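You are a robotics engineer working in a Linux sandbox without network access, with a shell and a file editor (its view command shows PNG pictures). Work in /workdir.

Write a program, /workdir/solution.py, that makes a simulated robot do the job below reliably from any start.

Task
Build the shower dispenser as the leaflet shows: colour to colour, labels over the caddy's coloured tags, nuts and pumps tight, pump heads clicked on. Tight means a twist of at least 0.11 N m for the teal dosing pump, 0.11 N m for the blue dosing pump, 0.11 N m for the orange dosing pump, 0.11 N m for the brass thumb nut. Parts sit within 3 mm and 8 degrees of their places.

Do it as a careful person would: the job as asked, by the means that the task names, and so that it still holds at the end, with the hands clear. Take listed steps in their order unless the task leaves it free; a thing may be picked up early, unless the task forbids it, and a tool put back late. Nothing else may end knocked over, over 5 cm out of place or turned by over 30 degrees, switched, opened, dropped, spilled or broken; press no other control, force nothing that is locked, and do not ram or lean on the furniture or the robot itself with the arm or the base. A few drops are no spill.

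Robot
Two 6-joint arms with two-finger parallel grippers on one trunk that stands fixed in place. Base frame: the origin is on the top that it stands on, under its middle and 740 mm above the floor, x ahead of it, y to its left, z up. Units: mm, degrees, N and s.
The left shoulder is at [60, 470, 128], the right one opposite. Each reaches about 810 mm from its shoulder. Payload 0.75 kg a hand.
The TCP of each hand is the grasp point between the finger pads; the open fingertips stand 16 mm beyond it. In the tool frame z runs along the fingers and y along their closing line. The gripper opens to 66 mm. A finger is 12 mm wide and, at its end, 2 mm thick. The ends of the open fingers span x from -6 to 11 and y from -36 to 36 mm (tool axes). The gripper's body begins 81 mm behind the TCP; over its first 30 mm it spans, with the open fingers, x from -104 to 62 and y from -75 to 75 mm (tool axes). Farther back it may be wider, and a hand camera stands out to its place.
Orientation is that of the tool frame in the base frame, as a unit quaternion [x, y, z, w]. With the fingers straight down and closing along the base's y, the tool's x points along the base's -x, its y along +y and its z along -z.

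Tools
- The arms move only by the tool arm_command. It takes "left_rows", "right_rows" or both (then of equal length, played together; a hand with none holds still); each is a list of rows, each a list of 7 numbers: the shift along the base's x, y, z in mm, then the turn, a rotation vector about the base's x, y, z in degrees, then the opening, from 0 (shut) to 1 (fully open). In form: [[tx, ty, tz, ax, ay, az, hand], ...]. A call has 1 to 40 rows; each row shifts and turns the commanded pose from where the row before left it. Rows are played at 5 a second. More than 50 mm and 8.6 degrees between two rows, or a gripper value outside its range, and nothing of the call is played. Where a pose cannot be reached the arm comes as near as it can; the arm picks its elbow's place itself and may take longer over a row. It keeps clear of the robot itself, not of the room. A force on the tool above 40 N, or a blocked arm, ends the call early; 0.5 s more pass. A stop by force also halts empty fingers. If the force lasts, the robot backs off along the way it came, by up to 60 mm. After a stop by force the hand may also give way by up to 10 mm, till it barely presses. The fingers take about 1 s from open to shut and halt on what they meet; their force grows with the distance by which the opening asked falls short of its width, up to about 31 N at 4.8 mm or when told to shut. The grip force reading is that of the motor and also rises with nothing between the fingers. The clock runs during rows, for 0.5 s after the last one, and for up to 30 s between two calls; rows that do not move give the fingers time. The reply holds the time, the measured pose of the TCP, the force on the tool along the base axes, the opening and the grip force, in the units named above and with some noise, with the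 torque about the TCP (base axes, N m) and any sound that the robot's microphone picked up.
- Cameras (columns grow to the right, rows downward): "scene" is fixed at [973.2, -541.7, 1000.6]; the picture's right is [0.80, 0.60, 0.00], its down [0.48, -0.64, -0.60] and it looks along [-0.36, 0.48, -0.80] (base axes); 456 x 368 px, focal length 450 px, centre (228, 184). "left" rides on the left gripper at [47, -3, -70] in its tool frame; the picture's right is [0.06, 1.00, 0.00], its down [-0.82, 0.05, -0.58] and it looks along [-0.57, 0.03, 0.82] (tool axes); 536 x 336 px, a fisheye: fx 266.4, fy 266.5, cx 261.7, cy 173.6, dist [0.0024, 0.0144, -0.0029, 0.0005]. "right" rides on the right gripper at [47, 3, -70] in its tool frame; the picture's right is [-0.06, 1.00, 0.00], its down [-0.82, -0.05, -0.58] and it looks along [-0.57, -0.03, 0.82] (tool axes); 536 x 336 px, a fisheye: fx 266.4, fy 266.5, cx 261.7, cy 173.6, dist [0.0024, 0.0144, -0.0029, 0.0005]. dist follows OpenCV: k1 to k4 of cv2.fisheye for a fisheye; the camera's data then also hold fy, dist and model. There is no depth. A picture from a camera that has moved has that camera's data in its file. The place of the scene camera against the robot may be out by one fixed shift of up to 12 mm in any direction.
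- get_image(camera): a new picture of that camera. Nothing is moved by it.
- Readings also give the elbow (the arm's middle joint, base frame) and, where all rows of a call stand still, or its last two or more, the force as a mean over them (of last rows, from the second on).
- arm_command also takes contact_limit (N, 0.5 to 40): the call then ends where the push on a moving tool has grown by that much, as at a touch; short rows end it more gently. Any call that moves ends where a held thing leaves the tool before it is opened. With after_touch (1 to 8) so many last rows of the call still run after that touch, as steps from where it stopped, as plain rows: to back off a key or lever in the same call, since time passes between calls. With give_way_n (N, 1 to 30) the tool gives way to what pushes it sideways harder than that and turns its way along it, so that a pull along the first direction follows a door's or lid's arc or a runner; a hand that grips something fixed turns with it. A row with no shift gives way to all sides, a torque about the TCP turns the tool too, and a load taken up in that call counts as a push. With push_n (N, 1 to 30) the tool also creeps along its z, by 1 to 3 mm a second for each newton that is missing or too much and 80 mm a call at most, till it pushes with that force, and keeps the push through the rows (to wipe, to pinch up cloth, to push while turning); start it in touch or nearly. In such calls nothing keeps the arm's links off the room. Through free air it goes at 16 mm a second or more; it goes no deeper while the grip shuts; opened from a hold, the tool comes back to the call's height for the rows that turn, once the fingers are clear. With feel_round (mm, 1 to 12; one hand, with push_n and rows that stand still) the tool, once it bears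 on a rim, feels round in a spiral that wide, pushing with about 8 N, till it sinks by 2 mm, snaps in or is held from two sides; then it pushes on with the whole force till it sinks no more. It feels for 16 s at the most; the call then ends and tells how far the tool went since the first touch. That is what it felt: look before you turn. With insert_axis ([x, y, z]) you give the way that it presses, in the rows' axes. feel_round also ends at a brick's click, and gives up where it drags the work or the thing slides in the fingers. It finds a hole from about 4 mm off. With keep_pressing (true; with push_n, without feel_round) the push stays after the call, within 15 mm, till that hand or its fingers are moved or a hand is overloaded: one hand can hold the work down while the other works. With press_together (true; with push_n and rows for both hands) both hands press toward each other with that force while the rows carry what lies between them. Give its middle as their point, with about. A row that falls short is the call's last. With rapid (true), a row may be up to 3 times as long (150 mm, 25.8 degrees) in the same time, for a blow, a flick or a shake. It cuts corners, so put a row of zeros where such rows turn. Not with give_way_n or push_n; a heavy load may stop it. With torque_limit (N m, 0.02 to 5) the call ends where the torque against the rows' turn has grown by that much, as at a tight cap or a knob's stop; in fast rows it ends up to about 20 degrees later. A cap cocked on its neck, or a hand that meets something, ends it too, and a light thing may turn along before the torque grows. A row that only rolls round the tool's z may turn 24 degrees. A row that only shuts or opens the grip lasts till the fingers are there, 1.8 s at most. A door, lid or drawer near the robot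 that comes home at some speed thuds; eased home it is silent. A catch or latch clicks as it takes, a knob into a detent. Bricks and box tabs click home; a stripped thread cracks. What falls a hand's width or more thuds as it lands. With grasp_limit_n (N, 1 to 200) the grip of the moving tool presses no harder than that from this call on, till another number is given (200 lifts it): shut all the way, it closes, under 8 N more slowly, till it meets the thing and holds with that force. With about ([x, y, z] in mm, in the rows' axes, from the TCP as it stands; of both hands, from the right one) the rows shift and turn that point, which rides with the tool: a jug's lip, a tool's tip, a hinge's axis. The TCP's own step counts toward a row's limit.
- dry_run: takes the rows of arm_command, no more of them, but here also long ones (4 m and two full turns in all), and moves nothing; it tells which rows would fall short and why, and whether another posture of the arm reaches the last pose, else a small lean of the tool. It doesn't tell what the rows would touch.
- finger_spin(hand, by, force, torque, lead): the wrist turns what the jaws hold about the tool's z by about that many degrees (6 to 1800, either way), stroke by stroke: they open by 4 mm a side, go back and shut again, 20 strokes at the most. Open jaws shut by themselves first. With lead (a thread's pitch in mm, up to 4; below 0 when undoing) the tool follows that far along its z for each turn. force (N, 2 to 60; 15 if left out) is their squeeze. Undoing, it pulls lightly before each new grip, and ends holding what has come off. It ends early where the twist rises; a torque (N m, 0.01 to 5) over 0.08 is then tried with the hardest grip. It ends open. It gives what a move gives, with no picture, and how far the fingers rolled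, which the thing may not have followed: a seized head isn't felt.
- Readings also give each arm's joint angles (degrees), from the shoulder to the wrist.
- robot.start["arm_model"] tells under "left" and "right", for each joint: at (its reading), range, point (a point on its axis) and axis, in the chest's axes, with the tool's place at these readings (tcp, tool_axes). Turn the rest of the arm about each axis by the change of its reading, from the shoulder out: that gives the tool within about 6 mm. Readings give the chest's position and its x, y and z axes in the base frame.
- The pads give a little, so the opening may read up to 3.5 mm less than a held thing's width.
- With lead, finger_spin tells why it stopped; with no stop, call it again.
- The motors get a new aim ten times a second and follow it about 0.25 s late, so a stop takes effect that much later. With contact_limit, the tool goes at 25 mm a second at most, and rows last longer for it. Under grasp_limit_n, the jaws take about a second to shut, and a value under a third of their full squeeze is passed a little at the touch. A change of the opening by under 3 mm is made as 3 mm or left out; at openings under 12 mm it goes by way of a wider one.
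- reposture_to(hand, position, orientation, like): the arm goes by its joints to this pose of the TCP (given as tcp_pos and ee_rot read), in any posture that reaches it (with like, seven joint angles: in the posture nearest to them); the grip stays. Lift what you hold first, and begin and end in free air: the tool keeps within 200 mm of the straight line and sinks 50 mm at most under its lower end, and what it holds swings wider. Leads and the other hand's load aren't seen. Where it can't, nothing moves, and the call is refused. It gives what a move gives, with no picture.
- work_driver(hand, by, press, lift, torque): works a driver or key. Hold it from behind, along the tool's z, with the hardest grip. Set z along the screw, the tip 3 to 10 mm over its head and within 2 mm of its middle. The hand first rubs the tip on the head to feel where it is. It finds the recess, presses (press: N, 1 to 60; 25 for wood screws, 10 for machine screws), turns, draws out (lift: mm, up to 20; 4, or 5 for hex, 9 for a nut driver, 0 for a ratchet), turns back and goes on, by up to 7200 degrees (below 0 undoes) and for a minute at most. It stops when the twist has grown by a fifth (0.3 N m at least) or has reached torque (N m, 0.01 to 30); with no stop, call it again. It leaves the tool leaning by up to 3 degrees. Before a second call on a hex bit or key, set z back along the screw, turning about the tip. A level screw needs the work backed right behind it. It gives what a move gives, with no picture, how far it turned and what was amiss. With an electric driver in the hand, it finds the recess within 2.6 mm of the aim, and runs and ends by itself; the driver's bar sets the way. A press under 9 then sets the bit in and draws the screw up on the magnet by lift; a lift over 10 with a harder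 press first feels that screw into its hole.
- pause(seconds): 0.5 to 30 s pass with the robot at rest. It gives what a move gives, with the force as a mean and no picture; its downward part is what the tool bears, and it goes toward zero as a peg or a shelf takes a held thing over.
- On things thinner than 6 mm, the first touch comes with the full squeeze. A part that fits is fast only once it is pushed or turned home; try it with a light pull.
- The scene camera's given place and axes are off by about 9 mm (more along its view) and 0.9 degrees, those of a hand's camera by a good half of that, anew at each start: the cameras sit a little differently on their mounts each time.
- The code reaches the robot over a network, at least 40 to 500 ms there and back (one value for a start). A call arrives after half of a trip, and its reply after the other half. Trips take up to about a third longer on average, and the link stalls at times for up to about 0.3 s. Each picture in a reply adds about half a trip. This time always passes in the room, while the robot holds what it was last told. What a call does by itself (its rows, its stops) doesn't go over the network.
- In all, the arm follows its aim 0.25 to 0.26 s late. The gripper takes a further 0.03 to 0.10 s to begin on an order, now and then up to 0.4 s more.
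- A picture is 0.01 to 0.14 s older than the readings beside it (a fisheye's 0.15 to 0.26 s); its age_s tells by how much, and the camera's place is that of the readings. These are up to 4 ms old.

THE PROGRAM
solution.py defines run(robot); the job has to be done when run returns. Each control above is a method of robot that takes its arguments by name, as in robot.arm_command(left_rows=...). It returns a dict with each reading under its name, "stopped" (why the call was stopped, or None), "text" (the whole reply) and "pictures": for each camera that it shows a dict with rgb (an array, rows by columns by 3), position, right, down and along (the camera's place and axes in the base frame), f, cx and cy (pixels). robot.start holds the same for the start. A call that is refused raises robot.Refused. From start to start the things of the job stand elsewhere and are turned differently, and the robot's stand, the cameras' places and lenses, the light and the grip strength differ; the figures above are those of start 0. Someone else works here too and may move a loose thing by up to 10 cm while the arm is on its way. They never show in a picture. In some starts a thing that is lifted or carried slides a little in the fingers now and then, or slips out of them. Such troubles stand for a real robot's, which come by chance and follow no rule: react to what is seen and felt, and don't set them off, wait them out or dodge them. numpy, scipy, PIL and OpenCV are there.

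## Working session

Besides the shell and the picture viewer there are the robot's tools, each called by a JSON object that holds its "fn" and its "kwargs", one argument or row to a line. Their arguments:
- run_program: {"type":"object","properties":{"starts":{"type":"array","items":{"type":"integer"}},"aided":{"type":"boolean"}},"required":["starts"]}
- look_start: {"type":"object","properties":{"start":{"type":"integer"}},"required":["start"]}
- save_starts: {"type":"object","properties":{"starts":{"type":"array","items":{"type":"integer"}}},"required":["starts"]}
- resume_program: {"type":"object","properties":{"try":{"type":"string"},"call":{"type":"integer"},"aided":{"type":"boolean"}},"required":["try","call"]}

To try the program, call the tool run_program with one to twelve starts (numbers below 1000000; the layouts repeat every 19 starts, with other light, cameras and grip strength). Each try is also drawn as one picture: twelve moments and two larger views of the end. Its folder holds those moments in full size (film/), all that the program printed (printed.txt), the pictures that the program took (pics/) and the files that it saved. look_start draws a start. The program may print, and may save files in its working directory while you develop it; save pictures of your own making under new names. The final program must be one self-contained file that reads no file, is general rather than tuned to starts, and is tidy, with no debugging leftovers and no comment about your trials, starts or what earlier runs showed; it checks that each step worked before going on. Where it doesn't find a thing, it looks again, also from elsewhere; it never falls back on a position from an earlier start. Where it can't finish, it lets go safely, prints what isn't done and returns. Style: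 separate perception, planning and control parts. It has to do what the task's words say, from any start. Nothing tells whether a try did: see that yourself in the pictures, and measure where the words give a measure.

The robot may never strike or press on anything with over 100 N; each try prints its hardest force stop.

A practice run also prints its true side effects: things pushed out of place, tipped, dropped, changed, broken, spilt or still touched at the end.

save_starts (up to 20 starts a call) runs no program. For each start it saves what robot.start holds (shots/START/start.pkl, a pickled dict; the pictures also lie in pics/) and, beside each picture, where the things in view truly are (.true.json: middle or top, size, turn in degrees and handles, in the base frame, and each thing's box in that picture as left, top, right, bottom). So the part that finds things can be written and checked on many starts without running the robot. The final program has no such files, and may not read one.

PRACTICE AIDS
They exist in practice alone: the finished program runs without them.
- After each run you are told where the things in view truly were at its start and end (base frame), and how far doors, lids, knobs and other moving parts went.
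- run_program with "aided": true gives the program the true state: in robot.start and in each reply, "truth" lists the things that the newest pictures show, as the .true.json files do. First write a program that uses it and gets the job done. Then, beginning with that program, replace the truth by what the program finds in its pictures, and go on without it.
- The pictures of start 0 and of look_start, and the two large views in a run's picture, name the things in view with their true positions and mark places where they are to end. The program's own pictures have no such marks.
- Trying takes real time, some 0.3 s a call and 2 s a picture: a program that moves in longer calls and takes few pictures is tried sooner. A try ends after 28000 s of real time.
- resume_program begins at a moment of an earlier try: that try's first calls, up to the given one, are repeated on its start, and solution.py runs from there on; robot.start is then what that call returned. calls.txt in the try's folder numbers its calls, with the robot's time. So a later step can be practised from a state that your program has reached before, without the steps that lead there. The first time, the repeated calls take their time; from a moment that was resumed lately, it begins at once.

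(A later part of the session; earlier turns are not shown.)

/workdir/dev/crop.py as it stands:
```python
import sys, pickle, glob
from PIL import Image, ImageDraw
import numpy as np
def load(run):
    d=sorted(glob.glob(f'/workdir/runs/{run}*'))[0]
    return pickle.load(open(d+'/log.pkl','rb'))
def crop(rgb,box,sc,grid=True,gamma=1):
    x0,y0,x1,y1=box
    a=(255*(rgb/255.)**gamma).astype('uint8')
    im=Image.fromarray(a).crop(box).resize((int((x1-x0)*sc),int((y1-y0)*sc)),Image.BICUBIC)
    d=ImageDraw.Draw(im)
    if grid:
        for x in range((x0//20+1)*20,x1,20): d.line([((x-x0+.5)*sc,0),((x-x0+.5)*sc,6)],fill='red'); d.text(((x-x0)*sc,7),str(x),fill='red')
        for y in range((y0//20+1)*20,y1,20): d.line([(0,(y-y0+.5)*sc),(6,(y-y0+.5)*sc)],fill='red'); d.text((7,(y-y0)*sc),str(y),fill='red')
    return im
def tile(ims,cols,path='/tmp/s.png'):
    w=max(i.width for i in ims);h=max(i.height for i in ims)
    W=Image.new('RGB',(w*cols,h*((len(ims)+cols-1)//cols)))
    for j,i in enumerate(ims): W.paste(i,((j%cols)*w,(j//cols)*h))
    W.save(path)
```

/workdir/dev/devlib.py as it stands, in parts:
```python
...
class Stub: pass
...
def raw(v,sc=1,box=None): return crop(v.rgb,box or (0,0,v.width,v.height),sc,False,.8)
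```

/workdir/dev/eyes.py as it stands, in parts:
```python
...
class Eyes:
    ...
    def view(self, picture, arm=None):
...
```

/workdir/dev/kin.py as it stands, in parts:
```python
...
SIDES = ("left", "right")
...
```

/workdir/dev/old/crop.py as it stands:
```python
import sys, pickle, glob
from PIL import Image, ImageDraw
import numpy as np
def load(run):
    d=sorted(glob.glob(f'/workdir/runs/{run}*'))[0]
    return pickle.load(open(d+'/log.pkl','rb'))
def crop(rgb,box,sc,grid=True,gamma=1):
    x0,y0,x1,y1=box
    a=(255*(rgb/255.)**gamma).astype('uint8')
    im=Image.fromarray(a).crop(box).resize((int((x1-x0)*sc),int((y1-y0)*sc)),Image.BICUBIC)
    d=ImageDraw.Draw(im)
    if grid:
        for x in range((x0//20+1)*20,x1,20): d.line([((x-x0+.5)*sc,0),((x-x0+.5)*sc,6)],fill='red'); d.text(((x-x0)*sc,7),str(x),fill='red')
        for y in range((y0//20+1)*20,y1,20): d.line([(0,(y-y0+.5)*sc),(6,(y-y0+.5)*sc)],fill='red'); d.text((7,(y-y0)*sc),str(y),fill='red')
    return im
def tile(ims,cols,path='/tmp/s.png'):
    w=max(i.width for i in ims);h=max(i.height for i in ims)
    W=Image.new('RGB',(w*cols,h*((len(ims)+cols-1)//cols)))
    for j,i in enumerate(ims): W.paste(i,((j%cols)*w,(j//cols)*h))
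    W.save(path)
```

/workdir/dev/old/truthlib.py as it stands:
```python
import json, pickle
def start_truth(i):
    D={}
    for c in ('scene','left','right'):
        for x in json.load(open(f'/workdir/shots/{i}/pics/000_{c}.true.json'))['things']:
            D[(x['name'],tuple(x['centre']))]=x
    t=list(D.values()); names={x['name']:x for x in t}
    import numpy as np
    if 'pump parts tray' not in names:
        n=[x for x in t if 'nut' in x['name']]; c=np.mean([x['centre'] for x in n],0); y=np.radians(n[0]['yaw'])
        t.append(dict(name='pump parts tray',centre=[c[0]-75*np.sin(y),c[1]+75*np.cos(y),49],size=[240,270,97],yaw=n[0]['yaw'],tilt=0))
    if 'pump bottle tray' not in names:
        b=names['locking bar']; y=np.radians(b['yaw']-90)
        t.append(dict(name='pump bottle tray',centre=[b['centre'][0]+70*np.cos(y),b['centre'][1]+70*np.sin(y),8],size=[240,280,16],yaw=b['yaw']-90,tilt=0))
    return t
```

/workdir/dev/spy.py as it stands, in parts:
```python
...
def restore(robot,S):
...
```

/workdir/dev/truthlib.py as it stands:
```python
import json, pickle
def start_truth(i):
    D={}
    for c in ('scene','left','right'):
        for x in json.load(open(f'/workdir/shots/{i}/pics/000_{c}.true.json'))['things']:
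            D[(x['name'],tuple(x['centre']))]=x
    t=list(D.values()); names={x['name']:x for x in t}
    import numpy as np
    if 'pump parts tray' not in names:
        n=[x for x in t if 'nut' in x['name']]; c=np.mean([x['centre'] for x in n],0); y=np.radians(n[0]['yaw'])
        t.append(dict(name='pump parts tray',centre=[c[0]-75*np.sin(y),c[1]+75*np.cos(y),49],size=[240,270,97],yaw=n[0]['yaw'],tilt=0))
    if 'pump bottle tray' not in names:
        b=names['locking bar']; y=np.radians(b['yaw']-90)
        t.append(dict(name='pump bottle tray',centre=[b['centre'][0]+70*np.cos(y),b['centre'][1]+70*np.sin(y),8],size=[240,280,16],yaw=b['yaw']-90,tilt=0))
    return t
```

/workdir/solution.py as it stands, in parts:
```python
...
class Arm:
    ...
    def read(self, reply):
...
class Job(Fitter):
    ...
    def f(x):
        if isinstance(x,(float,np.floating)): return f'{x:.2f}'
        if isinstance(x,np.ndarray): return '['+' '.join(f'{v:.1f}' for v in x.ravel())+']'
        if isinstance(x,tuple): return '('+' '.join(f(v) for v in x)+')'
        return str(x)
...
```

{"fn": "run_program", "kwargs": {
  "starts": [15,1,2,3],
  "aided": true
}}

```text
start 15: the program ran to its end; ended at 1903 s after 887 calls; force stops 0; side effects: caddy head2 is still touched; picture: runs/024_start15/film.png
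truly, at the start (base frame, mm): dispenser caddy middle [462.0, 9.0, 64.0], turned 96.0 degrees; teal pump bottle middle [603.0, -302.0, 65.0], turned 92.0 degrees; blue pump bottle middle [521.0, -305.0, 65.0], turned 92.0 degrees; orange pump bottle middle [439.0, -307.0, 65.0], turned 92.0 degrees; locking bar middle [537.0, -424.0, 19.0], turned -178.0 degrees; teal dosing pump middle [458.0, 434.0, 15.0], turned -99.0 degrees; teal pump head middle [517.0, 251.0, 13.0], turned 92.0 degrees; blue dosing pump middle [373.0, 343.0, 15.0], turned 24.0 degrees; blue pump head middle [514.0, 317.0, 13.0], turned 92.0 degrees; orange dosing pump middle [677.0, 321.0, 15.0], turned 171.0 degrees; orange pump head middle [526.0, 398.0, 13.0], turned -67.0 degrees; brass thumb nut middle [585.0, 280.0, 12.0], turned 92.0 degrees; brass thumb nut middle [583.0, 360.0, 12.0], turned 92.0 degrees; dispenser leaflet middle [189.0, 14.0, 133.0], turned 95.0 degrees; pump parts tray middle [509.0, 317.0, 49.0], turned 92.0 degrees; pump bottle tray middle [534.0, -354.0, 8.0], turned 92.0 degrees
truly, at the end (base frame, mm): dispenser caddy middle [348.0, 35.0, 64.0], turned 98.0 degrees; teal pump bottle middle [358.0, -30.0, 70.0], turned 98.0 degrees; blue pump bottle middle [348.0, 34.0, 70.0], turned 98.0 degrees; orange pump bottle middle [339.0, 99.0, 70.0], turned 97.0 degrees; locking bar middle [348.0, 35.0, 113.0], turned 98.0 degrees; teal dosing pump middle [358.0, -30.0, 93.0], turned 67.0 degrees; teal pump head middle [368.0, -29.0, 157.0], turned 99.0 degrees; blue dosing pump middle [348.0, 34.0, 93.0], turned 67.0 degrees; blue pump head middle [358.0, 36.0, 157.0], turned 98.0 degrees; orange dosing pump middle [339.0, 99.0, 93.0], turned 33.0 degrees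; orange pump head middle [351.0, 100.0, 165.0], turned 97.0 degrees; brass thumb nut middle [331.0, 151.0, 124.0], turned 172.0 degrees; brass thumb nut middle [365.0, -82.0, 124.0], turned 42.0 degrees; dispenser leaflet middle [189.0, 14.0, 133.0], turned 95.0 degrees; pump parts tray middle [509.0, 317.0, 49.0], turned 92.0 degrees; pump bottle tray middle [534.0, -354.0, 8.0], turned 92.0 degrees
1.60
Setback: the orange pump head does not show in the hand.
#822 plan orange pump head 1 0.00 inf (23.10 [-0.0 -0.0 -1.0]) None
#827 lookout [-10.0 17.3 0.0] True [0.4 -0.8 0.2 0.2 0.2 -0.0] 0.50
#835 settled 5 [0.2 -0.5 1.1 -0.2 -0.3 -0.1] || true [ 65.1  -0.9 167. ] yaw 0 tilt 3 caddy [348.0, 35.0] 98.0
#837 load False [0.0 0.0 0.0 0.0 0.0 0.0] (0.53 0.42) 21.60
Setback: the orange pump head does not show in the hand.
#846 plan orange pump head 1 0.00 inf (23.10 [0.0 -0.1 -1.0]) None
#851 lookout [-17.3 10.0 0.0] True [0.4 -0.5 0.3 0.2 0.2 -0.0] 0.48
#854 settled 0 [0.2 -0.5 0.3 -0.0 0.1 -0.1] || true [ 64.1  -0.7 163. ] yaw -1 tilt 2 caddy [348.0, 35.0] 98.0
#856 load False [0.0 0.0 0.0 0.0 0.0 0.0] (0.53 0.42) 21.60
Setback: the orange pump head does not show in the hand.
#866 plan orange pump head 1 0.00 inf (23.10 [0.0 -0.0 -1.0]) None
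#869 load False [0.0 0.0 0.0 0.0 0.0 0.0] (0.67 0.50) 21.60
Setback: the orange pump head does not show in the hand.
#877 plan orange pump head 1 0.00 inf (23.10 [0.0 -0.0 -1.0]) None
#882 lookout [-17.3 10.0 0.0] True [0.2 -0.6 -0.0 0.2 0.2 -0.0] 0.51
#885 settled 0 [-0.2 0.5 1.5 0.3 0.2 0.1] || true [ 65.1  -0.9 165. ] yaw 0 tilt 2 caddy [348.0, 35.0] 98.0
#887 load False [0.0 0.0 0.0 0.0 0.0 0.0] (0.53 0.45) 21.60
Setback: the orange pump head does not show in the hand.
Traceback (most recent call last):
  File "solution.py", line 2450, in run
    try: j.build(); note('DONE')
         ~~~~~~~^^
  File "solution.py", line 2370, in build
    self.persist([(part, functools.partial(self.fit, part)) for part in parts
    ~~~~~~~~~~~~^^^^^^^^^^^^^^^^^^^^^^^^^^^^^^^^^^^^^^^^^^^^^^^^^^^^^^^^^^^^^
  File "solution.py", line 2348, in persist
    action()
    ~~~~~~^^
  File "solution.py", line 2308, in fit
    self.put_on(part, x)
    ~~~~~~~~~~~^^^^^^^^^
  File "solution.py", line 2178, in put_on
    target = self.enter(arm, local, gate, gate is mount.gates[0])
  File "solution.py", line 2161, in enter
    if self.has_passed(arm, target, gate):
       ~~~~~~~~~~~~~~~^^^^^^^^^^^^^^^^^^^
  File "solution.py", line 2139, in has_passed
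    self.watch_load(arm)
    ~~~~~~~~~~~~~~~^^^^^
  File "solution.py", line 2039, in watch_load
    raise Setback(f"the {arm.load.name} does not show in the hand")
<run_path>.Setback: the orange pump head does not show in the hand

start 1: the program ran to its end; ended at 302 s after 103 calls; force stops 0; side effects: caddy bottle0 is still touched; picture: runs/024_start1/film.png
truly, at the start (base frame, mm): dispenser caddy middle [488.0, 8.0, 64.0], turned 77.0 degrees; teal pump bottle middle [591.0, -323.0, 65.0], turned 73.0 degrees; blue pump bottle middle [513.0, -299.0, 65.0], turned 73.0 degrees; orange pump bottle middle [434.0, -275.0, 65.0], turned 73.0 degrees; locking bar middle [489.0, -418.0, 19.0], turned 163.0 degrees; teal dosing pump middle [311.0, 346.0, 15.0], turned 96.0 degrees; teal pump head middle [515.0, 254.0, 13.0], turned 90.0 degrees; blue dosing pump middle [339.0, 365.0, 15.0], turned -83.0 degrees; blue pump head middle [520.0, 336.0, 13.0], turned -31.0 degrees; orange dosing pump middle [352.0, 194.0, 15.0], turned -20.0 degrees; orange pump head middle [485.0, 421.0, 13.0], turned 150.0 degrees; brass thumb nut middle [585.0, 280.0, 12.0], turned 90.0 degrees; brass thumb nut middle [585.0, 360.0, 12.0], turned 90.0 degrees; dispenser leaflet middle [160.0, 3.0, 133.0], turned 91.0 degrees; pump parts tray middle [510.0, 320.0, 49.0], turned 90.0 degrees; pump bottle tray middle [509.0, -351.0, 8.0], turned 73.0 degrees
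truly, at the end (base frame, mm): dispenser caddy middle [373.0, 47.0, 64.0], turned 75.0 degrees; teal pump bottle middle [345.0, -473.0, 261.0], turned 3.0 degrees; blue pump bottle middle [513.0, -299.0, 65.0], turned 73.0 degrees; orange pump bottle middle [434.0, -275.0, 65.0], turned 73.0 degrees; locking bar middle [489.0, -418.0, 19.0], turned 163.0 degrees; teal dosing pump middle [311.0, 346.0, 15.0], turned 96.0 degrees; teal pump head middle [515.0, 254.0, 13.0], turned 90.0 degrees; blue dosing pump middle [339.0, 365.0, 15.0], turned -83.0 degrees; blue pump head middle [520.0, 336.0, 13.0], turned -31.0 degrees; orange dosing pump middle [352.0, 194.0, 15.0], turned -20.0 degrees; orange pump head middle [485.0, 421.0, 13.0], turned 150.0 degrees; brass thumb nut middle [585.0, 280.0, 12.0], turned 90.0 degrees; brass thumb nut middle [585.0, 360.0, 12.0], turned 90.0 degrees; dispenser leaflet middle [160.0, 3.0, 133.0], turned 91.0 degrees; pump parts tray middle [510.0, 320.0, 49.0], turned 90.0 degrees; pump bottle tray middle [509.0, -351.0, 8.0], turned 73.0 degrees
#45 surveyed [('locking bar', np.float64(0.39))]
#45 CHECKPOINT None t 121.50 cpu 40
#45 CHECKPOINT teal bottle t 121.50 cpu 40
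#45 CHECKPOINT blue bottle t 121.50 cpu 40
#45 CHECKPOINT orange bottle t 121.50 cpu 40
#45 caddy to [386.0 40.0] 74.00 []
#47 seen caddy right True [-0.0 -0.6 0.7 -0.4 -0.0 0.0] 0.53
#49 arrived [0.2 0.8 0.9 0.1 0.0 -0.1]
#50 gripped [0.6 1.9 1.1 0.3 -0.3 -0.1] 54.80 55.20
#50 drag [-103.4 32.0 -0.0 0.0 0.0 -3.0]
#51 drag [-26.7 18.9 0.0 0.0 0.0 3.4]
#52 drag [11.2 -6.9 0.0 0.0 -0.0 -1.5]
#57 caddy at [-12.5 2.9 1.1 -0.0 0.0 1.4] 0.56
#57 CHECKPOINT caddy t 176.80 cpu 43
#60 tags {'teal': -66.7, 'blue': 0.0, 'orange': 66.7} 1
#60 CHECKPOINT caddy t 188.40 cpu 44
#60 plan teal bottle 153 0.88 inf (24 [0.2 0.0 -1.0]) None
#63 seen teal bottle right True [-0.3 0.3 -0.3 -0.2 -0.0 -0.8] 0.56
#65 arrived [-0.1 1.8 1.1 0.2 0.1 -0.3]
#68 gripped [0.6 -0.0 -1.7 -0.5 -0.0 0.2] 22.00 24
#70 plan teal bottle 1 inf inf None None
Setback: there is no way to take the teal bottle to its place.
#79 plan teal bottle 1 inf inf None None
Setback: there is no way to take the teal bottle to its place.
#87 plan teal bottle 1 inf inf None None
Setback: there is no way to take the teal bottle to its place.
#95 plan teal bottle 1 inf inf None None
Setback: there is no way to take the teal bottle to its place.
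#103 plan teal bottle 1 inf inf None None
Setback: there is no way to take the teal bottle to its place.
Traceback (most recent call last):
  File "solution.py", line 2450, in run
    try: j.build(); note('DONE')
         ~~~~~~~^^
  File "solution.py", line 2370, in build
    self.persist([(part, functools.partial(self.fit, part)) for part in parts
    ~~~~~~~~~~~~^^^^^^^^^^^^^^^^^^^^^^^^^^^^^^^^^^^^^^^^^^^^^^^^^^^^^^^^^^^^^
  File "solution.py", line 2348, in persist
    action()
    ~~~~~~^^
  File "solution.py", line 2308, in fit
    self.put_on(part, x)
    ~~~~~~~~~~~^^^^^^^^^
  File "solution.py", line 2176, in put_on
    arm, local = self.bring(part, (x, 0, mount.loose), mount.rise)
                 ~~~~~~~~~~^^^^^^^^^^^^^^^^^^^^^^^^^^^^^^^^^^^^^^^
  File "solution.py", line 2118, in bring
    raise Setback(f"there is no way to take the {part.name} to its place")
<run_path>.Setback: there is no way to take the teal bottle to its place

start 2: the program ran to its end; ended at 561 s after 221 calls; force stops 0; side effects: none; picture: runs/024_start2/film.png
truly, at the start (base frame, mm): dispenser caddy middle [490.0, -34.0, 64.0], turned 84.0 degrees; teal pump bottle middle [591.0, -297.0, 65.0], turned 84.0 degrees; blue pump bottle middle [502.0, -294.0, 65.0], turned 101.0 degrees; orange pump bottle middle [428.0, -280.0, 65.0], turned 84.0 degrees; locking bar middle [509.0, -409.0, 19.0], turned 174.0 degrees; teal dosing pump middle [641.0, 376.0, 16.0], turned 66.0 degrees; teal pump head middle [505.0, 252.0, 13.0], turned 85.0 degrees; blue dosing pump middle [496.0, 158.0, 15.0], turned -89.0 degrees; blue pump head middle [510.0, 317.0, 13.0], turned 85.0 degrees; orange dosing pump middle [376.0, 305.0, 19.0], turned -168.0 degrees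; orange pump head middle [480.0, 415.0, 13.0], turned 165.0 degrees; brass thumb nut middle [576.0, 272.0, 12.0], turned 85.0 degrees; brass thumb nut middle [583.0, 351.0, 12.0], turned 85.0 degrees; pump parts tray middle [505.0, 318.0, 49.0], turned 85.0 degrees; dispenser leaflet middle [218.0, 31.0, 133.0], turned 96.0 degrees; pump bottle tray middle [516.0, -340.0, 8.0], turned 84.0 degrees
truly, at the end (base frame, mm): dispenser caddy middle [388.0, -32.0, 64.0], turned 97.0 degrees; teal pump bottle middle [397.0, -97.0, 70.0], turned 97.0 degrees; blue pump bottle middle [388.0, -32.0, 70.0], turned 97.0 degrees; orange pump bottle middle [380.0, 34.0, 70.0], turned 98.0 degrees; locking bar middle [509.0, -409.0, 19.0], turned 174.0 degrees; teal dosing pump middle [641.0, 376.0, 16.0], turned 66.0 degrees; teal pump head middle [505.0, 252.0, 13.0], turned 85.0 degrees; blue dosing pump middle [496.0, 158.0, 15.0], turned -89.0 degrees; blue pump head middle [510.0, 317.0, 13.0], turned 85.0 degrees; orange dosing pump middle [376.0, 305.0, 19.0], turned -168.0 degrees; orange pump head middle [480.0, 415.0, 13.0], turned 165.0 degrees; brass thumb nut middle [576.0, 272.0, 12.0], turned 85.0 degrees; brass thumb nut middle [583.0, 351.0, 12.0], turned 85.0 degrees; dispenser leaflet middle [218.0, 31.0, 133.0], turned 96.0 degrees; pump parts tray middle [505.0, 318.0, 49.0], turned 85.0 degrees; pump bottle tray middle [516.0, -340.0, 8.0], turned 84.0 degrees

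#136 CHECKPOINT blue bottle t 317.70 cpu 49
#136 plan orange bottle 286 2.45 inf (24 [0.3 -0.0 -0.9]) None
#138 seen orange bottle right True [-0.1 -0.2 1.0 0.0 0.1 0.5] 0.45
#140 arrived [-0.3 -0.8 -0.9 0.1 -0.1 0.1]
#141 gripped [-0.4 -0.5 -1.9 0.1 0.1 0.1] 21.80 24
#143 plan orange bottle 1 0.72 inf (23.30 [0.3 -0.0 -0.9]) None
#147 lookout [-17.3 -10.0 0.0] True [0.6 -0.8 0.6 0.2 -0.0 0.1] 0.47
#155 settled 5 [0.7 -0.2 2.3 0.2 -0.2 0.2] || true [64.4 -0.9 35. ] yaw 0 tilt 0 caddy [388.0, -32.0] 97.0
#157 passed? 5.57 14.80 [-1.3 1.5] 0.50
#165 inspect orange bottle 2 [63.9 -3.8 11.6 -1.4 1.2 -0.4] 0.35 || true [66.5 -0.1  9. ] yaw 1 tilt 0 caddy [388.0, -32.0] 97.0
#165 label -0.37
Setback: the orange bottle sits askew.
#173 plan teal bottle 0 inf inf None None
Setback: there is no way to take the teal bottle to its place.
#181 plan orange bottle 0 inf inf None None
Setback: there is no way to take the orange bottle to its place.
#189 plan teal bottle 0 inf inf None None
Setback: there is no way to take the teal bottle to its place.
#197 plan orange bottle 0 inf inf None None
Setback: there is no way to take the orange bottle to its place.
#205 plan teal bottle 0 inf inf None None
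Setback: there is no way to take the teal bottle to its place.
#213 plan orange bottle 0 inf inf None None
Setback: there is no way to take the orange bottle to its place.
#221 plan teal bottle 0 inf inf None None
Setback: there is no way to take the teal bottle to its place.
Traceback (most recent call last):
  File "solution.py", line 2450, in run
    try: j.build(); note('DONE')
         ~~~~~~~^^
  File "solution.py", line 2370, in build
    self.persist([(part, functools.partial(self.fit, part)) for part in parts
    ~~~~~~~~~~~~^^^^^^^^^^^^^^^^^^^^^^^^^^^^^^^^^^^^^^^^^^^^^^^^^^^^^^^^^^^^^
  File "solution.py", line 2348, in persist
    action()
    ~~~~~~^^
  File "solution.py", line 2308, in fit
    self.put_on(part, x)
    ~~~~~~~~~~~^^^^^^^^^
  File "solution.py", line 2176, in put_on
    arm, local = self.bring(part, (x, 0, mount.loose), mount.rise)
                 ~~~~~~~~~~^^^^^^^^^^^^^^^^^^^^^^^^^^^^^^^^^^^^^^^
  File "solution.py", line 2118, in bring
    raise Setback(f"there is no way to take the {part.name} to its place")
<run_path>.Setback: there is no way to take the teal bottle to its place

start 3: the program ran to its end; ended at 309 s after 107 calls; force stops 0; side effects: caddy bottle0 is still touched; picture: runs/024_start3/film.png
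truly, at the start (base frame, mm): dispenser caddy middle [480.0, -17.0, 64.0], turned 90.0 degrees; teal pump bottle middle [590.0, -295.0, 65.0], turned 93.0 degrees; blue pump bottle middle [508.0, -300.0, 65.0], turned 93.0 degrees; orange pump bottle middle [426.0, -305.0, 65.0], turned 93.0 degrees; locking bar middle [527.0, -419.0, 19.0], turned -177.0 degrees; teal dosing pump middle [398.0, 454.0, 15.0], turned -8.0 degrees; teal pump head middle [515.0, 254.0, 13.0], turned 90.0 degrees; blue dosing pump middle [344.0, 399.0, 15.0], turned 7.0 degrees; blue pump head middle [535.0, 308.0, 13.0], turned -40.0 degrees; orange dosing pump middle [351.0, 336.0, 15.0], turned -35.0 degrees; orange pump head middle [517.0, 379.0, 13.0], turned 126.0 degrees; brass thumb nut middle [585.0, 280.0, 12.0], turned 90.0 degrees; brass thumb nut middle [585.0, 360.0, 12.0], turned 90.0 degrees; pump parts tray middle [510.0, 320.0, 49.0], turned 90.0 degrees; dispenser leaflet middle [181.0, 31.0, 133.0], turned 84.0 degrees; pump bottle tray middle [523.0, -349.0, 8.0], turned 93.0 degrees
truly, at the end (base frame, mm): dispenser caddy middle [344.0, 54.0, 64.0], turned 92.0 degrees; teal pump bottle middle [365.0, -475.0, 265.0], turned -65.0 degrees; blue pump bottle middle [508.0, -300.0, 65.0], turned 93.0 degrees; orange pump bottle middle [426.0, -305.0, 65.0], turned 93.0 degrees; locking bar middle [527.0, -419.0, 19.0], turned -177.0 degrees; teal dosing pump middle [398.0, 454.0, 15.0], turned -8.0 degrees; teal pump head middle [515.0, 254.0, 13.0], turned 90.0 degrees; blue dosing pump middle [344.0, 399.0, 15.0], turned 7.0 degrees; blue pump head middle [535.0, 308.0, 13.0], turned -40.0 degrees; orange dosing pump middle [351.0, 336.0, 15.0], turned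 -35.0 degrees; orange pump head middle [517.0, 379.0, 13.0], turned 126.0 degrees; brass thumb nut middle [585.0, 280.0, 12.0], turned 90.0 degrees; brass thumb nut middle [585.0, 360.0, 12.0], turned 90.0 degrees; dispenser leaflet middle [181.0, 31.0, 133.0], turned 84.0 degrees; pump parts tray middle [510.0, 320.0, 49.0], turned 90.0 degrees; pump bottle tray middle [523.0, -349.0, 8.0], turned 93.0 degrees
#45 surveyed []
#45 CHECKPOINT None t 113.30 cpu 38
#45 CHECKPOINT teal bottle t 113.30 cpu 38
#47 CHECKPOINT blue bottle t 148.90 cpu 38
#49 CHECKPOINT orange bottle t 153.00 cpu 38
#49 caddy to [362.0 40.0] 90.00 []
#51 seen caddy right True [-0.7 -3.0 0.1 -0.1 0.2 0.1] 0.54
#53 arrived [0.4 0.1 1.0 0.3 -0.1 0.1]
#54 gripped [-0.1 1.2 0.4 -0.3 -0.1 0.1] 54.80 55.20
#54 drag [-117.2 64.5 -0.0 0.0 -0.0 0.1]
#55 drag [-29.8 20.1 0.0 0.0 0.0 2.6]
#56 drag [19.6 -11.3 0.0 0.0 0.0 -1.8]
#61 caddy at [-18.9 6.8 0.6 0.0 0.2 1.9] 0.54
#61 CHECKPOINT caddy t 183.50 cpu 42
#67 tags {'teal': -66.7, 'blue': 0.0, 'orange': 66.7} 2
#67 CHECKPOINT caddy t 205.10 cpu 43
#67 plan teal bottle 138 1.55 inf (24 [-0.1 -0.2 -1.0]) None
#70 seen teal bottle right True [-0.9 -0.2 -0.4 -0.4 0.1 -0.7] 0.51
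#72 arrived [0.1 0.8 0.3 -0.1 -0.2 -0.1]
#73 gripped [-0.2 0.1 -1.6 -0.4 0.1 -0.1] 22.60 24
#75 load True [-0.3 0.1 -2.6 -0.1 -0.7 0.0] (0.69 0.79) 22.60
#75 plan teal bottle 1 inf inf None None
Setback: there is no way to take the teal bottle to its place.
#83 plan teal bottle 1 inf inf None None
Setback: there is no way to take the teal bottle to its place.
#91 plan teal bottle 1 inf inf None None
Setback: there is no way to take the teal bottle to its place.
#99 plan teal bottle 1 inf inf None None
Setback: there is no way to take the teal bottle to its place.
#107 plan teal bottle 1 inf inf None None
Setback: there is no way to take the teal bottle to its place.
Traceback (most recent call last):
  File "solution.py", line 2450, in run
    try: j.build(); note('DONE')
         ~~~~~~~^^
  File "solution.py", line 2370, in build
    self.persist([(part, functools.partial(self.fit, part)) for part in parts
    ~~~~~~~~~~~~^^^^^^^^^^^^^^^^^^^^^^^^^^^^^^^^^^^^^^^^^^^^^^^^^^^^^^^^^^^^^
  File "solution.py", line 2348, in persist
    action()
    ~~~~~~^^
  File "solution.py", line 2308, in fit
    self.put_on(part, x)
    ~~~~~~~~~~~^^^^^^^^^
  File "solution.py", line 2176, in put_on
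    arm, local = self.bring(part, (x, 0, mount.loose), mount.rise)
                 ~~~~~~~~~~^^^^^^^^^^^^^^^^^^^^^^^^^^^^^^^^^^^^^^^
  File "solution.py", line 2118, in bring
    raise Setback(f"there is no way to take the {part.name} to its place")
<run_path>.Setback: there is no way to take the teal bottle to its place
```

```bash
cd /workdir/runs; grep -v 'arrived\|gripped\|seen \|stroke\|CHECK' 024_start15/printed.txt | sed 's/ caddy \[.*//; s/\.00//g' | cut -c1-150 | head -95
```

```text
#45 surveyed []
#47 caddy to [354.0 32.0] 98 []
#55 drag [-105.0 26.8 -0.0 -0.0 -0.0 2.4]
#56 drag [-15.0 -8.7 0.0 -0.0 -0.0 -1.9]
#57 drag [3.1 -0.5 0.0 -0.0 -0.0 0.4]
#61 caddy at [-4.9 -6.1 1.0 0.1 0.3 -0.5] 0.51
#63 tags {'teal': -66.7, 'blue': 0.0, 'orange': 66.7} 1
#63 plan teal bottle 133 0.73 inf (24 [-0.1 -0.2 -1.0]) None
#72 plan teal bottle 1 2.72 inf (24.30 [-0.1 -0.1 -1.0]) None
#76 lookout [-17.3 10.0 0.0] True [0.3 -1.2 -0.2 0.0 0.3 -0.8] 0.44
#87 settled 8 [0.1 0.5 -1.9 0.2 0.1 0.0] || true [-65.6   0.1  31. ] yaw 0 tilt 1
#89 passed? 8.96 14.80 [1.4 0.6] 1.10
#97 inspect teal bottle 2 [-67.0 -0.7 7.3 -0.4 0.1 0.3] 0.50 || true [-65.6   0.1   9. ] yaw 0 tilt 0
#97 label 0.25
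#97 plan blue bottle 246 2.02 inf (24 [0.3 0.1 -0.9]) None
#104 plan blue bottle 1 0.58 inf (24.30 [0.3 0.1 -0.9]) None
#108 lookout [-17.3 -10.0 0.0] True [0.5 -0.7 0.2 0.2 0.2 0.2] 0.48
#115 settled 4 [0.0 0.9 -2.8 0.0 0.2 0.0] || true [ 0.9 -1.1 30. ] yaw 0 tilt 0
#117 passed? 18.48 14.80 [0.2 0.7] 5.30
#119 passed? 13.33 14.80 [-0.7 0.2] -2
#126 inspect blue bottle 2 [1.2 0.1 8.3 -0.1 -0.2 0.6] 0.56 || true [0. 0. 9.] yaw 1 tilt 0
#126 label 0.64
#126 plan orange bottle 307 5.10 inf (24 [0.5 -0.0 -0.9]) None
#134 plan orange bottle 1 0.85 inf (23.10 [0.5 0.0 -0.9]) None
#138 lookout [-20.0 0.0 0.0] True [-0.1 -0.6 -0.5 0.3 0.2 -0.1] 0.32
#142 settled 1 [-0.6 0.2 1.5 -0.3 -0.1 0.3] || true [66.7  0.7 35. ] yaw 1 tilt 0
#144 passed? 2.57 14.80 [-0.6 -1.3] -0.20
#152 inspect orange bottle 2 [66.9 -0.1 9.5 0.0 -0.6 0.2] 0.45 || true [65.8  0.9  9. ] yaw 0 tilt 0
#152 label 0.20
#152 plan locking bar 5 11.34 inf (44 [-0.3 0.0 -0.9]) None
#159 plan locking bar 1 2.92 inf (44.70 [-0.3 -0.0 -0.9]) None
#161 load True [-1.0 0.0 2.9 0.2 0.4 0.1] (0.69 0.88) 43.20
#163 lookout [-40.0 0.0 0.0] True [0.8 0.5 0.9 0.1 0.1 -0.2] 0.28
#171 settled 5 [-0.4 -0.2 -0.8 -0.1 0.1 -0.1] || true [  0.   0. 138.] yaw 0 tilt 1
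#173 load True [0.8 0.1 -2.7 0.4 -0.8 0.0] (0.67 0.91) 43.20
#173 passed? 20.85 14.50 [2.6 3.1 1.6 2.9] 9.20
#175 passed? 21.47 14.50 [1.9 2.0 2.7 2.1] 5.90
#178 load True [-0.6 -0.0 2.5 -0.1 0.7 0.0] (0.70 0.86) 43.20
#180 lookout [-40.0 0.0 0.0] True [0.2 0.1 -0.2 0.0 -0.1 0.0] 0.32
#185 settled 2 [-0.5 0.1 1.6 0.0 0.3 0.3] || true [  0.   0. 141.] yaw 0 tilt 1
#187 load True [0.7 0.1 -2.8 -0.6 -0.9 -0.3] (0.68 0.92) 43.20
#187 passed? 16.77 14.50 [0.9 1.8 1.2 1.9] 4.50
#189 passed? 11.14 14.50 [-0.4 0.4 1.3 0.8] 1.80
#197 inspect locking bar 2 [0.4 -0.2 109.6 -0.2 0.0 -180.0] 0.55 || true [  1.   -0.1 110. ] yaw 0 tilt 0
#197 plan first nut 94 12.51 inf (25.60 [0.2 -0.6 -0.8]) None
#205 plan first nut 1 0 inf (26.30 [0.2 -0.6 -0.8]) None
#209 lookout [-10.0 -17.3 0.0] True [0.3 2.1 -0.9 -0.0 0.3 0.1] 0.29
#215 settled 3 [0.2 0.1 0.9 -0.7 0.1 0.2] || true [-116.4   -1.8  135. ] yaw -46 tilt 0
#217 load True [0.2 0.1 -1.1 -0.6 -5.1 -1.1] (0.85 0.90) 24.80
#217 passed? 6.18 3.20 [1.5 -0.3] 5.60
#219 passed? 6.48 3.20 [2.5 -1.6] 5
#222 load True [-0.2 -0.2 1.1 1.1 5.1 2.3] (0.85 0.98) 24.80
#224 load True [-0.2 0.0 -1.2 -0.4 -8.3 -0.8] (0.84 1) 24.80
#224 lookout [-10.0 -17.3 0.0] True [-0.5 -1.0 0.6 -0.0 -0.0 0.2] 0.30
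#230 settled 3 [-0.6 -0.1 -1.1 -0.2 0.4 -0.1] || true [-118.2   -0.6  133. ] yaw -46 tilt 7
#232 load True [0.3 0.1 0.0 -0.3 2.7 -2.0] (0.84 0.95) 24.80
#232 passed? 5.20 3.20 [-1.6 -2.0] 7.10
#234 passed? -0.40 3.20 [-1.4 -1.5] 3.60
#241 inspect first nut 2 [-119.9 0.6 121.5 -4.1 6.5 -119.9] 0.70 || true [-118.2   -0.6  122. ] yaw -48 tilt 0
#307 last 3.51 0.28
#314 inspect first nut 2 [-118.7 -0.3 116.3 -0.2 -3.6 -0.0] 0.77 || true [-118.1    0.4  116. ] yaw -57 tilt 0
#314 plan second nut 90 2.86 inf (25.60 [0.0 0.0 -1.0]) None
#326 load True [0.4 -0.1 0.8 1.5 4.5 0.5] (0.78 0.85) 24.80
#326 plan second nut 1 0 inf (26.30 [-0.0 0.1 -1.0]) None
#331 lookout [-10.0 -17.3 0.0] True [0.5 -0.3 0.8 0.2 0.2 0.4] 0.41
#336 settled 2 [0.4 0.6 0.4 0.0 -0.1 0.1] || true [118.8  -2.6 136. ] yaw 82 tilt 5
#338 passed? -1.32 3.20 [-0.0 0.3] 6.30
#345 inspect second nut 2 [118.5 1.4 119.5 0.1 -0.6 -0.0] 0.54 || true [118.1  -0.4 122. ] yaw 85 tilt 0
#408 last 3.03 0.32
#415 inspect second nut 2 [118.5 -0.1 116.7 -0.9 -4.1 0.0] 0.51 || true [117.5   0.6 116. ] yaw 73 tilt 0
#415 plan teal pump 58 17.84 inf (32.40 [-0.8 0.0 -0.6]) None
#422 plan teal pump 1 9.81 inf (31.10 [-0.8 0.0 -0.6]) None
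#424 load False [0.0 0.0 0.0 0.0 0.0 0.0] (0.54 0.55) 29.60
Setback: the teal pump does not show in the hand.
#432 plan teal pump 1 9.84 inf (31.10 [-0.8 0.0 -0.6]) None
#437 lookout [-10.0 -17.3 0.0] True [0.8 1.3 -0.5 0.3 0.2 -0.1] 0.50
#442 settled 2 [0.1 0.0 1.4 0.0 0.2 -0.1] || true [-65.9  -0.7 223.8] yaw -30 tilt 1
#444 passed? 59.02 78.20 [-0.6 0.6] 1.70
#446 second look [0.1 0.7 0.1 -0.1 -0.0 0.1] 0.38
#451 settled 3 [-0.7 0.2 -1.2 -0.0 0.2 -0.0] || true [-64.9  -0.9 134.8] yaw -32 tilt 1
#453 passed? 8.20 3.80 [0.8 -0.5] 6.70
#455 passed? 0.86 3.80 [1.4 -1.0] 4.60
#462 inspect teal pump 2 [-67.5 -0.1 123.3 -0.2 0.3 -30.0] 0.53 || true [-66.9  -0.5 122.8] yaw -32 tilt 0
#495 last 3.51 0.26
#502 inspect teal pump 2 [-66.3 0.2 116.4 0.2 -0.1 -0.0] 0.67 || true [-66.8   0.4 116.8] yaw -33 tilt 0
#502 plan blue pump 21 28.08 inf (32.40 [-0.8 0.0 -0.6]) None
#512 plan blue pump 1 9.77 inf (31.50 [-0.8 0.0 -0.6]) None
#516 lookout [-10.0 -17.3 0.0] True [1.1 0.8 -0.2 -0.2 0.1 0.1] 0.48
#522 settled 3 [0.9 0.2 -0.4 -0.2 0.5 0.1] || true [  1.7  -2.3 222.8] yaw -30 tilt 0
#524 passed? 60.86 78.20 [0.6 -1.2] 2.40
#526 second look [0.1 0.4 0.1 0.2 0.0 -0.1] 0.46
#528 settled 0 [-0.3 -0.0 -0.9 -0.1 -0.0 0.2] || true [  0.7  -2.1 135.8] yaw -31 tilt 1
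#530 passed? 0.22 3.80 [-0.6 0.3] 3.70
#536 inspect blue pump 2 [0.2 -0.5 124.3 0.1 0.9 -30.0] 0.45 || true [ -1.1  -0.8 122.8] yaw -31 tilt 0
#566 last 3.80 0.39
```

```bash
cd /workdir/runs/024_start15; python - <<'EOF'
import os,re,pickle
C=pickle.load(open('calls.pkl','rb'))
ck=sorted((int(f[3:-4]),os.path.getmtime(f)) for f in os.listdir('.') if f.startswith('ck_'))
last=(0,os.path.getmtime('solution.py'),0,0)
cpu={int(m[1]):(int(m[3]),m[2]) for m in re.finditer(r'#(\d+) CHECKPOINT (.*) t \S+ cpu (\d+)',open('printed.txt').read())}
for n,t in ck:
    seg=C[last[0]+1:n+1]; rt=[c[2]['time'] for c in C[:n+1] if 'time' in c[2]][-1]
    rows=sum(len(c[1].get('left_rows',c[1].get('right_rows',[]))) for c in seg)
    print(n,cpu[n][1],'real',round(t-last[1]),'robot',round(rt-last[2]),'cpu',cpu[n][0]-last[3],'moves',sum(c[0]=='arm_command' for c in seg),'rows',rows,'pics',sum(c[0]=='get_image' for c in seg)); last=(n,t,rt,cpu[n][0])
EOF
grep -v 'arrived\|gripped\|seen \|stroke\|CHECK' printed.txt | sed 's/ caddy \[.*//; s/\.00//g' | cut -c1-150 | sed -n '96,138p'
```

```text
45 blue bottle real 206 robot 117 cpu 38 moves 25 rows 459 pics 20
47 orange bottle real 32 robot 35 cpu 0 moves 1 rows 20 pics 1
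61 caddy real 46 robot 32 cpu 3 moves 12 rows 100 pics 2
63 caddy real 5 robot 4 cpu 0 moves 1 rows 10 pics 1
97 teal bottle real 92 robot 56 cpu 3 moves 25 rows 170 pics 9
126 blue bottle real 96 robot 57 cpu 3 moves 19 rows 180 pics 10
152 orange bottle real 77 robot 48 cpu 3 moves 17 rows 146 pics 9
197 locking bar real 164 robot 90 cpu 3 moves 30 rows 300 pics 15
314 first nut real 491 robot 244 cpu 5 moves 89 rows 796 pics 28
415 second nut real 439 robot 227 cpu 5 moves 79 rows 723 pics 22
502 teal pump real 329 robot 184 cpu 10 moves 61 rows 601 pics 26
573 blue pump real 251 robot 137 cpu 8 moves 51 rows 429 pics 20
660 orange pump real 291 robot 172 cpu 13 moves 63 rows 523 pics 24
#573 inspect blue pump 2 [0.6 0.1 118.8 -0.2 -0.3 0.0] 0.50 || true [  0.    0.  116.8] yaw -32 tilt 0
#573 plan orange pump 40 inf 33.48 None [600.0 504.0]
#580 load True [0.5 0.0 -4.2 0.2 4.6 -0.7] (0.58 0.74) 30.40
#583 set down [0.5 -1.3 1.0 0.0 -0.1 -0.2]
#587 lies [0.4 -4.4 0.3 0.8 -0.2 -0.6] 0.60
#587 plan orange pump 175 17.61 inf (32.40 [-0.8 0.0 -0.6]) None
#597 load True [-3.6 0.1 1.6 0.0 1.6 -0.7] (0.62 0.87) 29.60
#597 plan orange pump 1 6.33 inf (31.10 [-0.7 0.0 -0.7]) None
#601 lookout [-17.3 -10.0 0.0] True [0.4 0.1 -0.5 -0.1 0.2 0.1] 0.51
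#608 settled 4 [0.5 0.4 -1.4 0.1 0.5 -0.1] || true [ 66.3  -2.3 221.8] yaw -62 tilt 1
#610 passed? 60.37 78.20 [1.5 -0.8] 0.90
#612 second look [0.1 0.3 -0.0 0.1 -0.1 0.2] 0.49
#614 settled 0 [-0.2 0.2 0.6 0.1 0.2 0.1] || true [ 66.6  -0.3 136.8] yaw -64 tilt 0
#616 passed? -0.59 3.80 [-0.5 0.6] 5.90
#622 inspect orange pump 2 [67.1 -0.5 125.2 -0.2 1.2 -60.0] 0.40 || true [ 66.6  -0.3 122.8] yaw -64 tilt 0
#653 last 3.36 0.32
#660 inspect orange pump 2 [66.4 0.6 117.5 0.0 -0.2 0.0] 0.48 || true [ 65.8   0.9 116.8] yaw -66 tilt 0
#660 plan teal pump head 24 inf 10.76 None [500.0 135.0]
#670 set down [-0.3 -0.1 0.2 0.1 0.4 -0.0]
#674 lies [-0.3 -0.6 -0.6 -0.1 -0.0 0.4] 0.57
#674 plan teal pump head 39 7.08 inf (23 [-0.3 -0.4 -0.9]) None
#681 plan teal pump head 1 0 inf (23.10 [-0.2 -0.4 -0.9]) None
#686 load True [-0.2 0.0 0.8 -0.4 3.2 0.1] (0.68 0.91) 21.60
#686 lookout [-17.3 10.0 0.0] True [-0.6 0.1 0.2 0.2 -0.1 -0.0] 0.34
#694 settled 5 [-0.3 0.3 1.5 -0.2 0.0 -0.1] || true [-66.2  -0.6 164. ] yaw 0 tilt 5
#696 load True [3.9 -0.4 -5.6 -2.3 -23.1 -2.3] (0.65 0.72) 21.60
#696 passed? 7.95 5.40 [-2.4 1.9] 5
#698 load True [-1.0 0.1 0.3 -0.3 4.5 0.4] (0.73 0.73) 21.60
#698 passed? 4.40 5.40 [-2.1 1.6] 1.50
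#707 inspect teal pump head 2 [-68.0 1.4 151.5 4.9 1.3 -1.4] 0.48 || true [-66.3  -1.6 152. ] yaw 1 tilt 4
#713 press right 4 5.60
#722 pushed 44 [-0.6 0.7 18.7] heard: snap None [-1.1 0.2 -9.9 3.3 -2.1 -0.2]
#729 inspect teal pump head 2 [-65.7 0.3 148.2 -2.8 -8.1 1.0] 0.50 || true [-66.2  -0.6 148. ] yaw 1 tilt 6
Setback: the teal pump head sits askew.
#737 plan blue pump head 26 13.24 inf (23 [-0.3 0.4 -0.9]) None
#748 plan blue pump head 1 5.06 inf (23.50 [-0.3 0.4 -0.9]) None
#750 load True [0.8 0.3 -1.3 -2.8 5.0 -0.8] (0.74 0.73) 22
#752 load True [-0.5 -0.0 1.1 0.5 -3.1 -0.7] (0.69 0.80) 22
#752 lookout [17.3 10.0 0.0] True [0.1 1.2 -0.9 0.0 0.0 -0.2] 0.41
#756 settled 1 [0.1 -0.5 -1.7 0.1 -0.2 -0.2] || true [ -1.5  -0.6 158. ] yaw 0 tilt 3
#758 load True [1.0 0.3 0.0 -1.7 9.5 -1.6] (0.78 0.88) 22
#758 passed? 3.47 5.40 [-2.6 -1.7] 10
#766 inspect blue pump head 2 [2.3 0.8 154.0 0.9 -5.0 -2.1] 0.46 || true [ -0.4   0.3 152. ] yaw 0 tilt 4
```

```bash
cd /workdir/dev; cat >> devlib.py <<'EOF'

def session(d):
    """calls of a whole run, and a function at(n) giving (job restored at the last checkpoint before n, view of picture n)"""
    C=pickle.load(open(f'/workdir/runs/{d}/calls.pkl','rb')); cks=sorted(int(f.split('_')[-1][:-4]) for f in glob.glob(f'/workdir/runs/{d}/ck_*'))
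    def at(n,j=None):
        r=Stub(); r.start=C[0][2]
        j=j or spy.restore(r,pickle.load(open(f'/workdir/runs/{d}/ck_{max(k for k in cks if k<=n)}.pkl','rb')))
        rep=[c[2] for c in C[:n] if 'left_tcp_pos' in c[2]][-1]
        for a in j.arms: a.read(rep)
        name,kw,rep=C[n]; assert name=='get_image',(n,name)
        arm=dict(zip(SIDES,j.arms)).get(kw['camera']); v=j.eyes.view(rep['pictures'][kw['camera']],arm); v.truth=rep.get('truth'); v.arm=arm; v.n=n
        return j,v
    return C,at
def pics(C,a,b): return [(n,C[n][1]['camera']) for n in range(a,min(b+1,len(C))) if C[n][0]=='get_image']
EOF
cat > tn1.py <<'EOF'
from devlib import *
C,at=session('024_start15')
ims=[]
for n in (205,217,224,326,681,686,696,837):
    j,v=at(n); im=raw(v,1.6,(140,110,390,336)); ImageDraw.Draw(im).text((2,2),str(n),fill='yellow'); ims.append(im)
    print(n,[(t['name'][:9],t['centre'],t['yaw'],t['tilt']) for t in v.truth if ('nut' in t['name'] or 'head' in t['name']) and t['centre'][2]>25 and (n<400 or 'head' in t['name'])])
tile(ims,4)
EOF
python tn1.py; grep -n 'teal pump head\|blue pump head' /workdir/runs/024_start15/printed.txt | tail -5 | cut -c1-160
```

```text
205 [('brass thu', [582.0, 359.0, 31.0], 91.0, 0)]
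217 [('brass thu', [372.0, -87.0, 136.0], 52.0, 1)]
224 [('brass thu', [360.0, -103.0, 151.0], 52.0, 2)]
326 [('brass thu', [586.0, 281.0, 30.0], 92.0, 0), ('brass thu', [368.0, -90.0, 124.0], 41.0, 0)]
681 [('teal pump', [501.0, 129.0, 28.0], 1.0, 0)]
686 [('teal pump', [352.0, -20.0, 179.0], 98.0, 2)]
696 [('teal pump', [368.0, -29.0, 164.0], 99.0, 5)]
837 [('teal pump', [368.0, -29.0, 157.0], 99.0, 3), ('blue pump', [358.0, 36.0, 157.0], 98.0, 5), ('orange pu', [351.0, 100.0, 167.0], 98.0, 4)]
215:#739 seen blue pump head left True [-0.2 0.4 -0.4 0.1 0.1 -0.4] 0.70
218:#748 plan blue pump head 1 5.06 inf (23.50 [-0.3 0.4 -0.9]) None
225:#766 inspect blue pump head 2 [2.3 0.8 154.0 0.9 -5.0 -2.1] 0.46 || true [ -0.4   0.3 152. ] yaw 0 tilt 4 caddy [348.0, 35.0] 98.0
228:#784 inspect blue pump head 2 [-0.5 -0.1 148.9 -4.1 8.2 0.3] 0.48 || true [ -0.4   0.3 148. ] yaw 0 tilt 7 caddy [348.0, 35.0] 98.0
229:Setback: the blue pump head sits askew.
```

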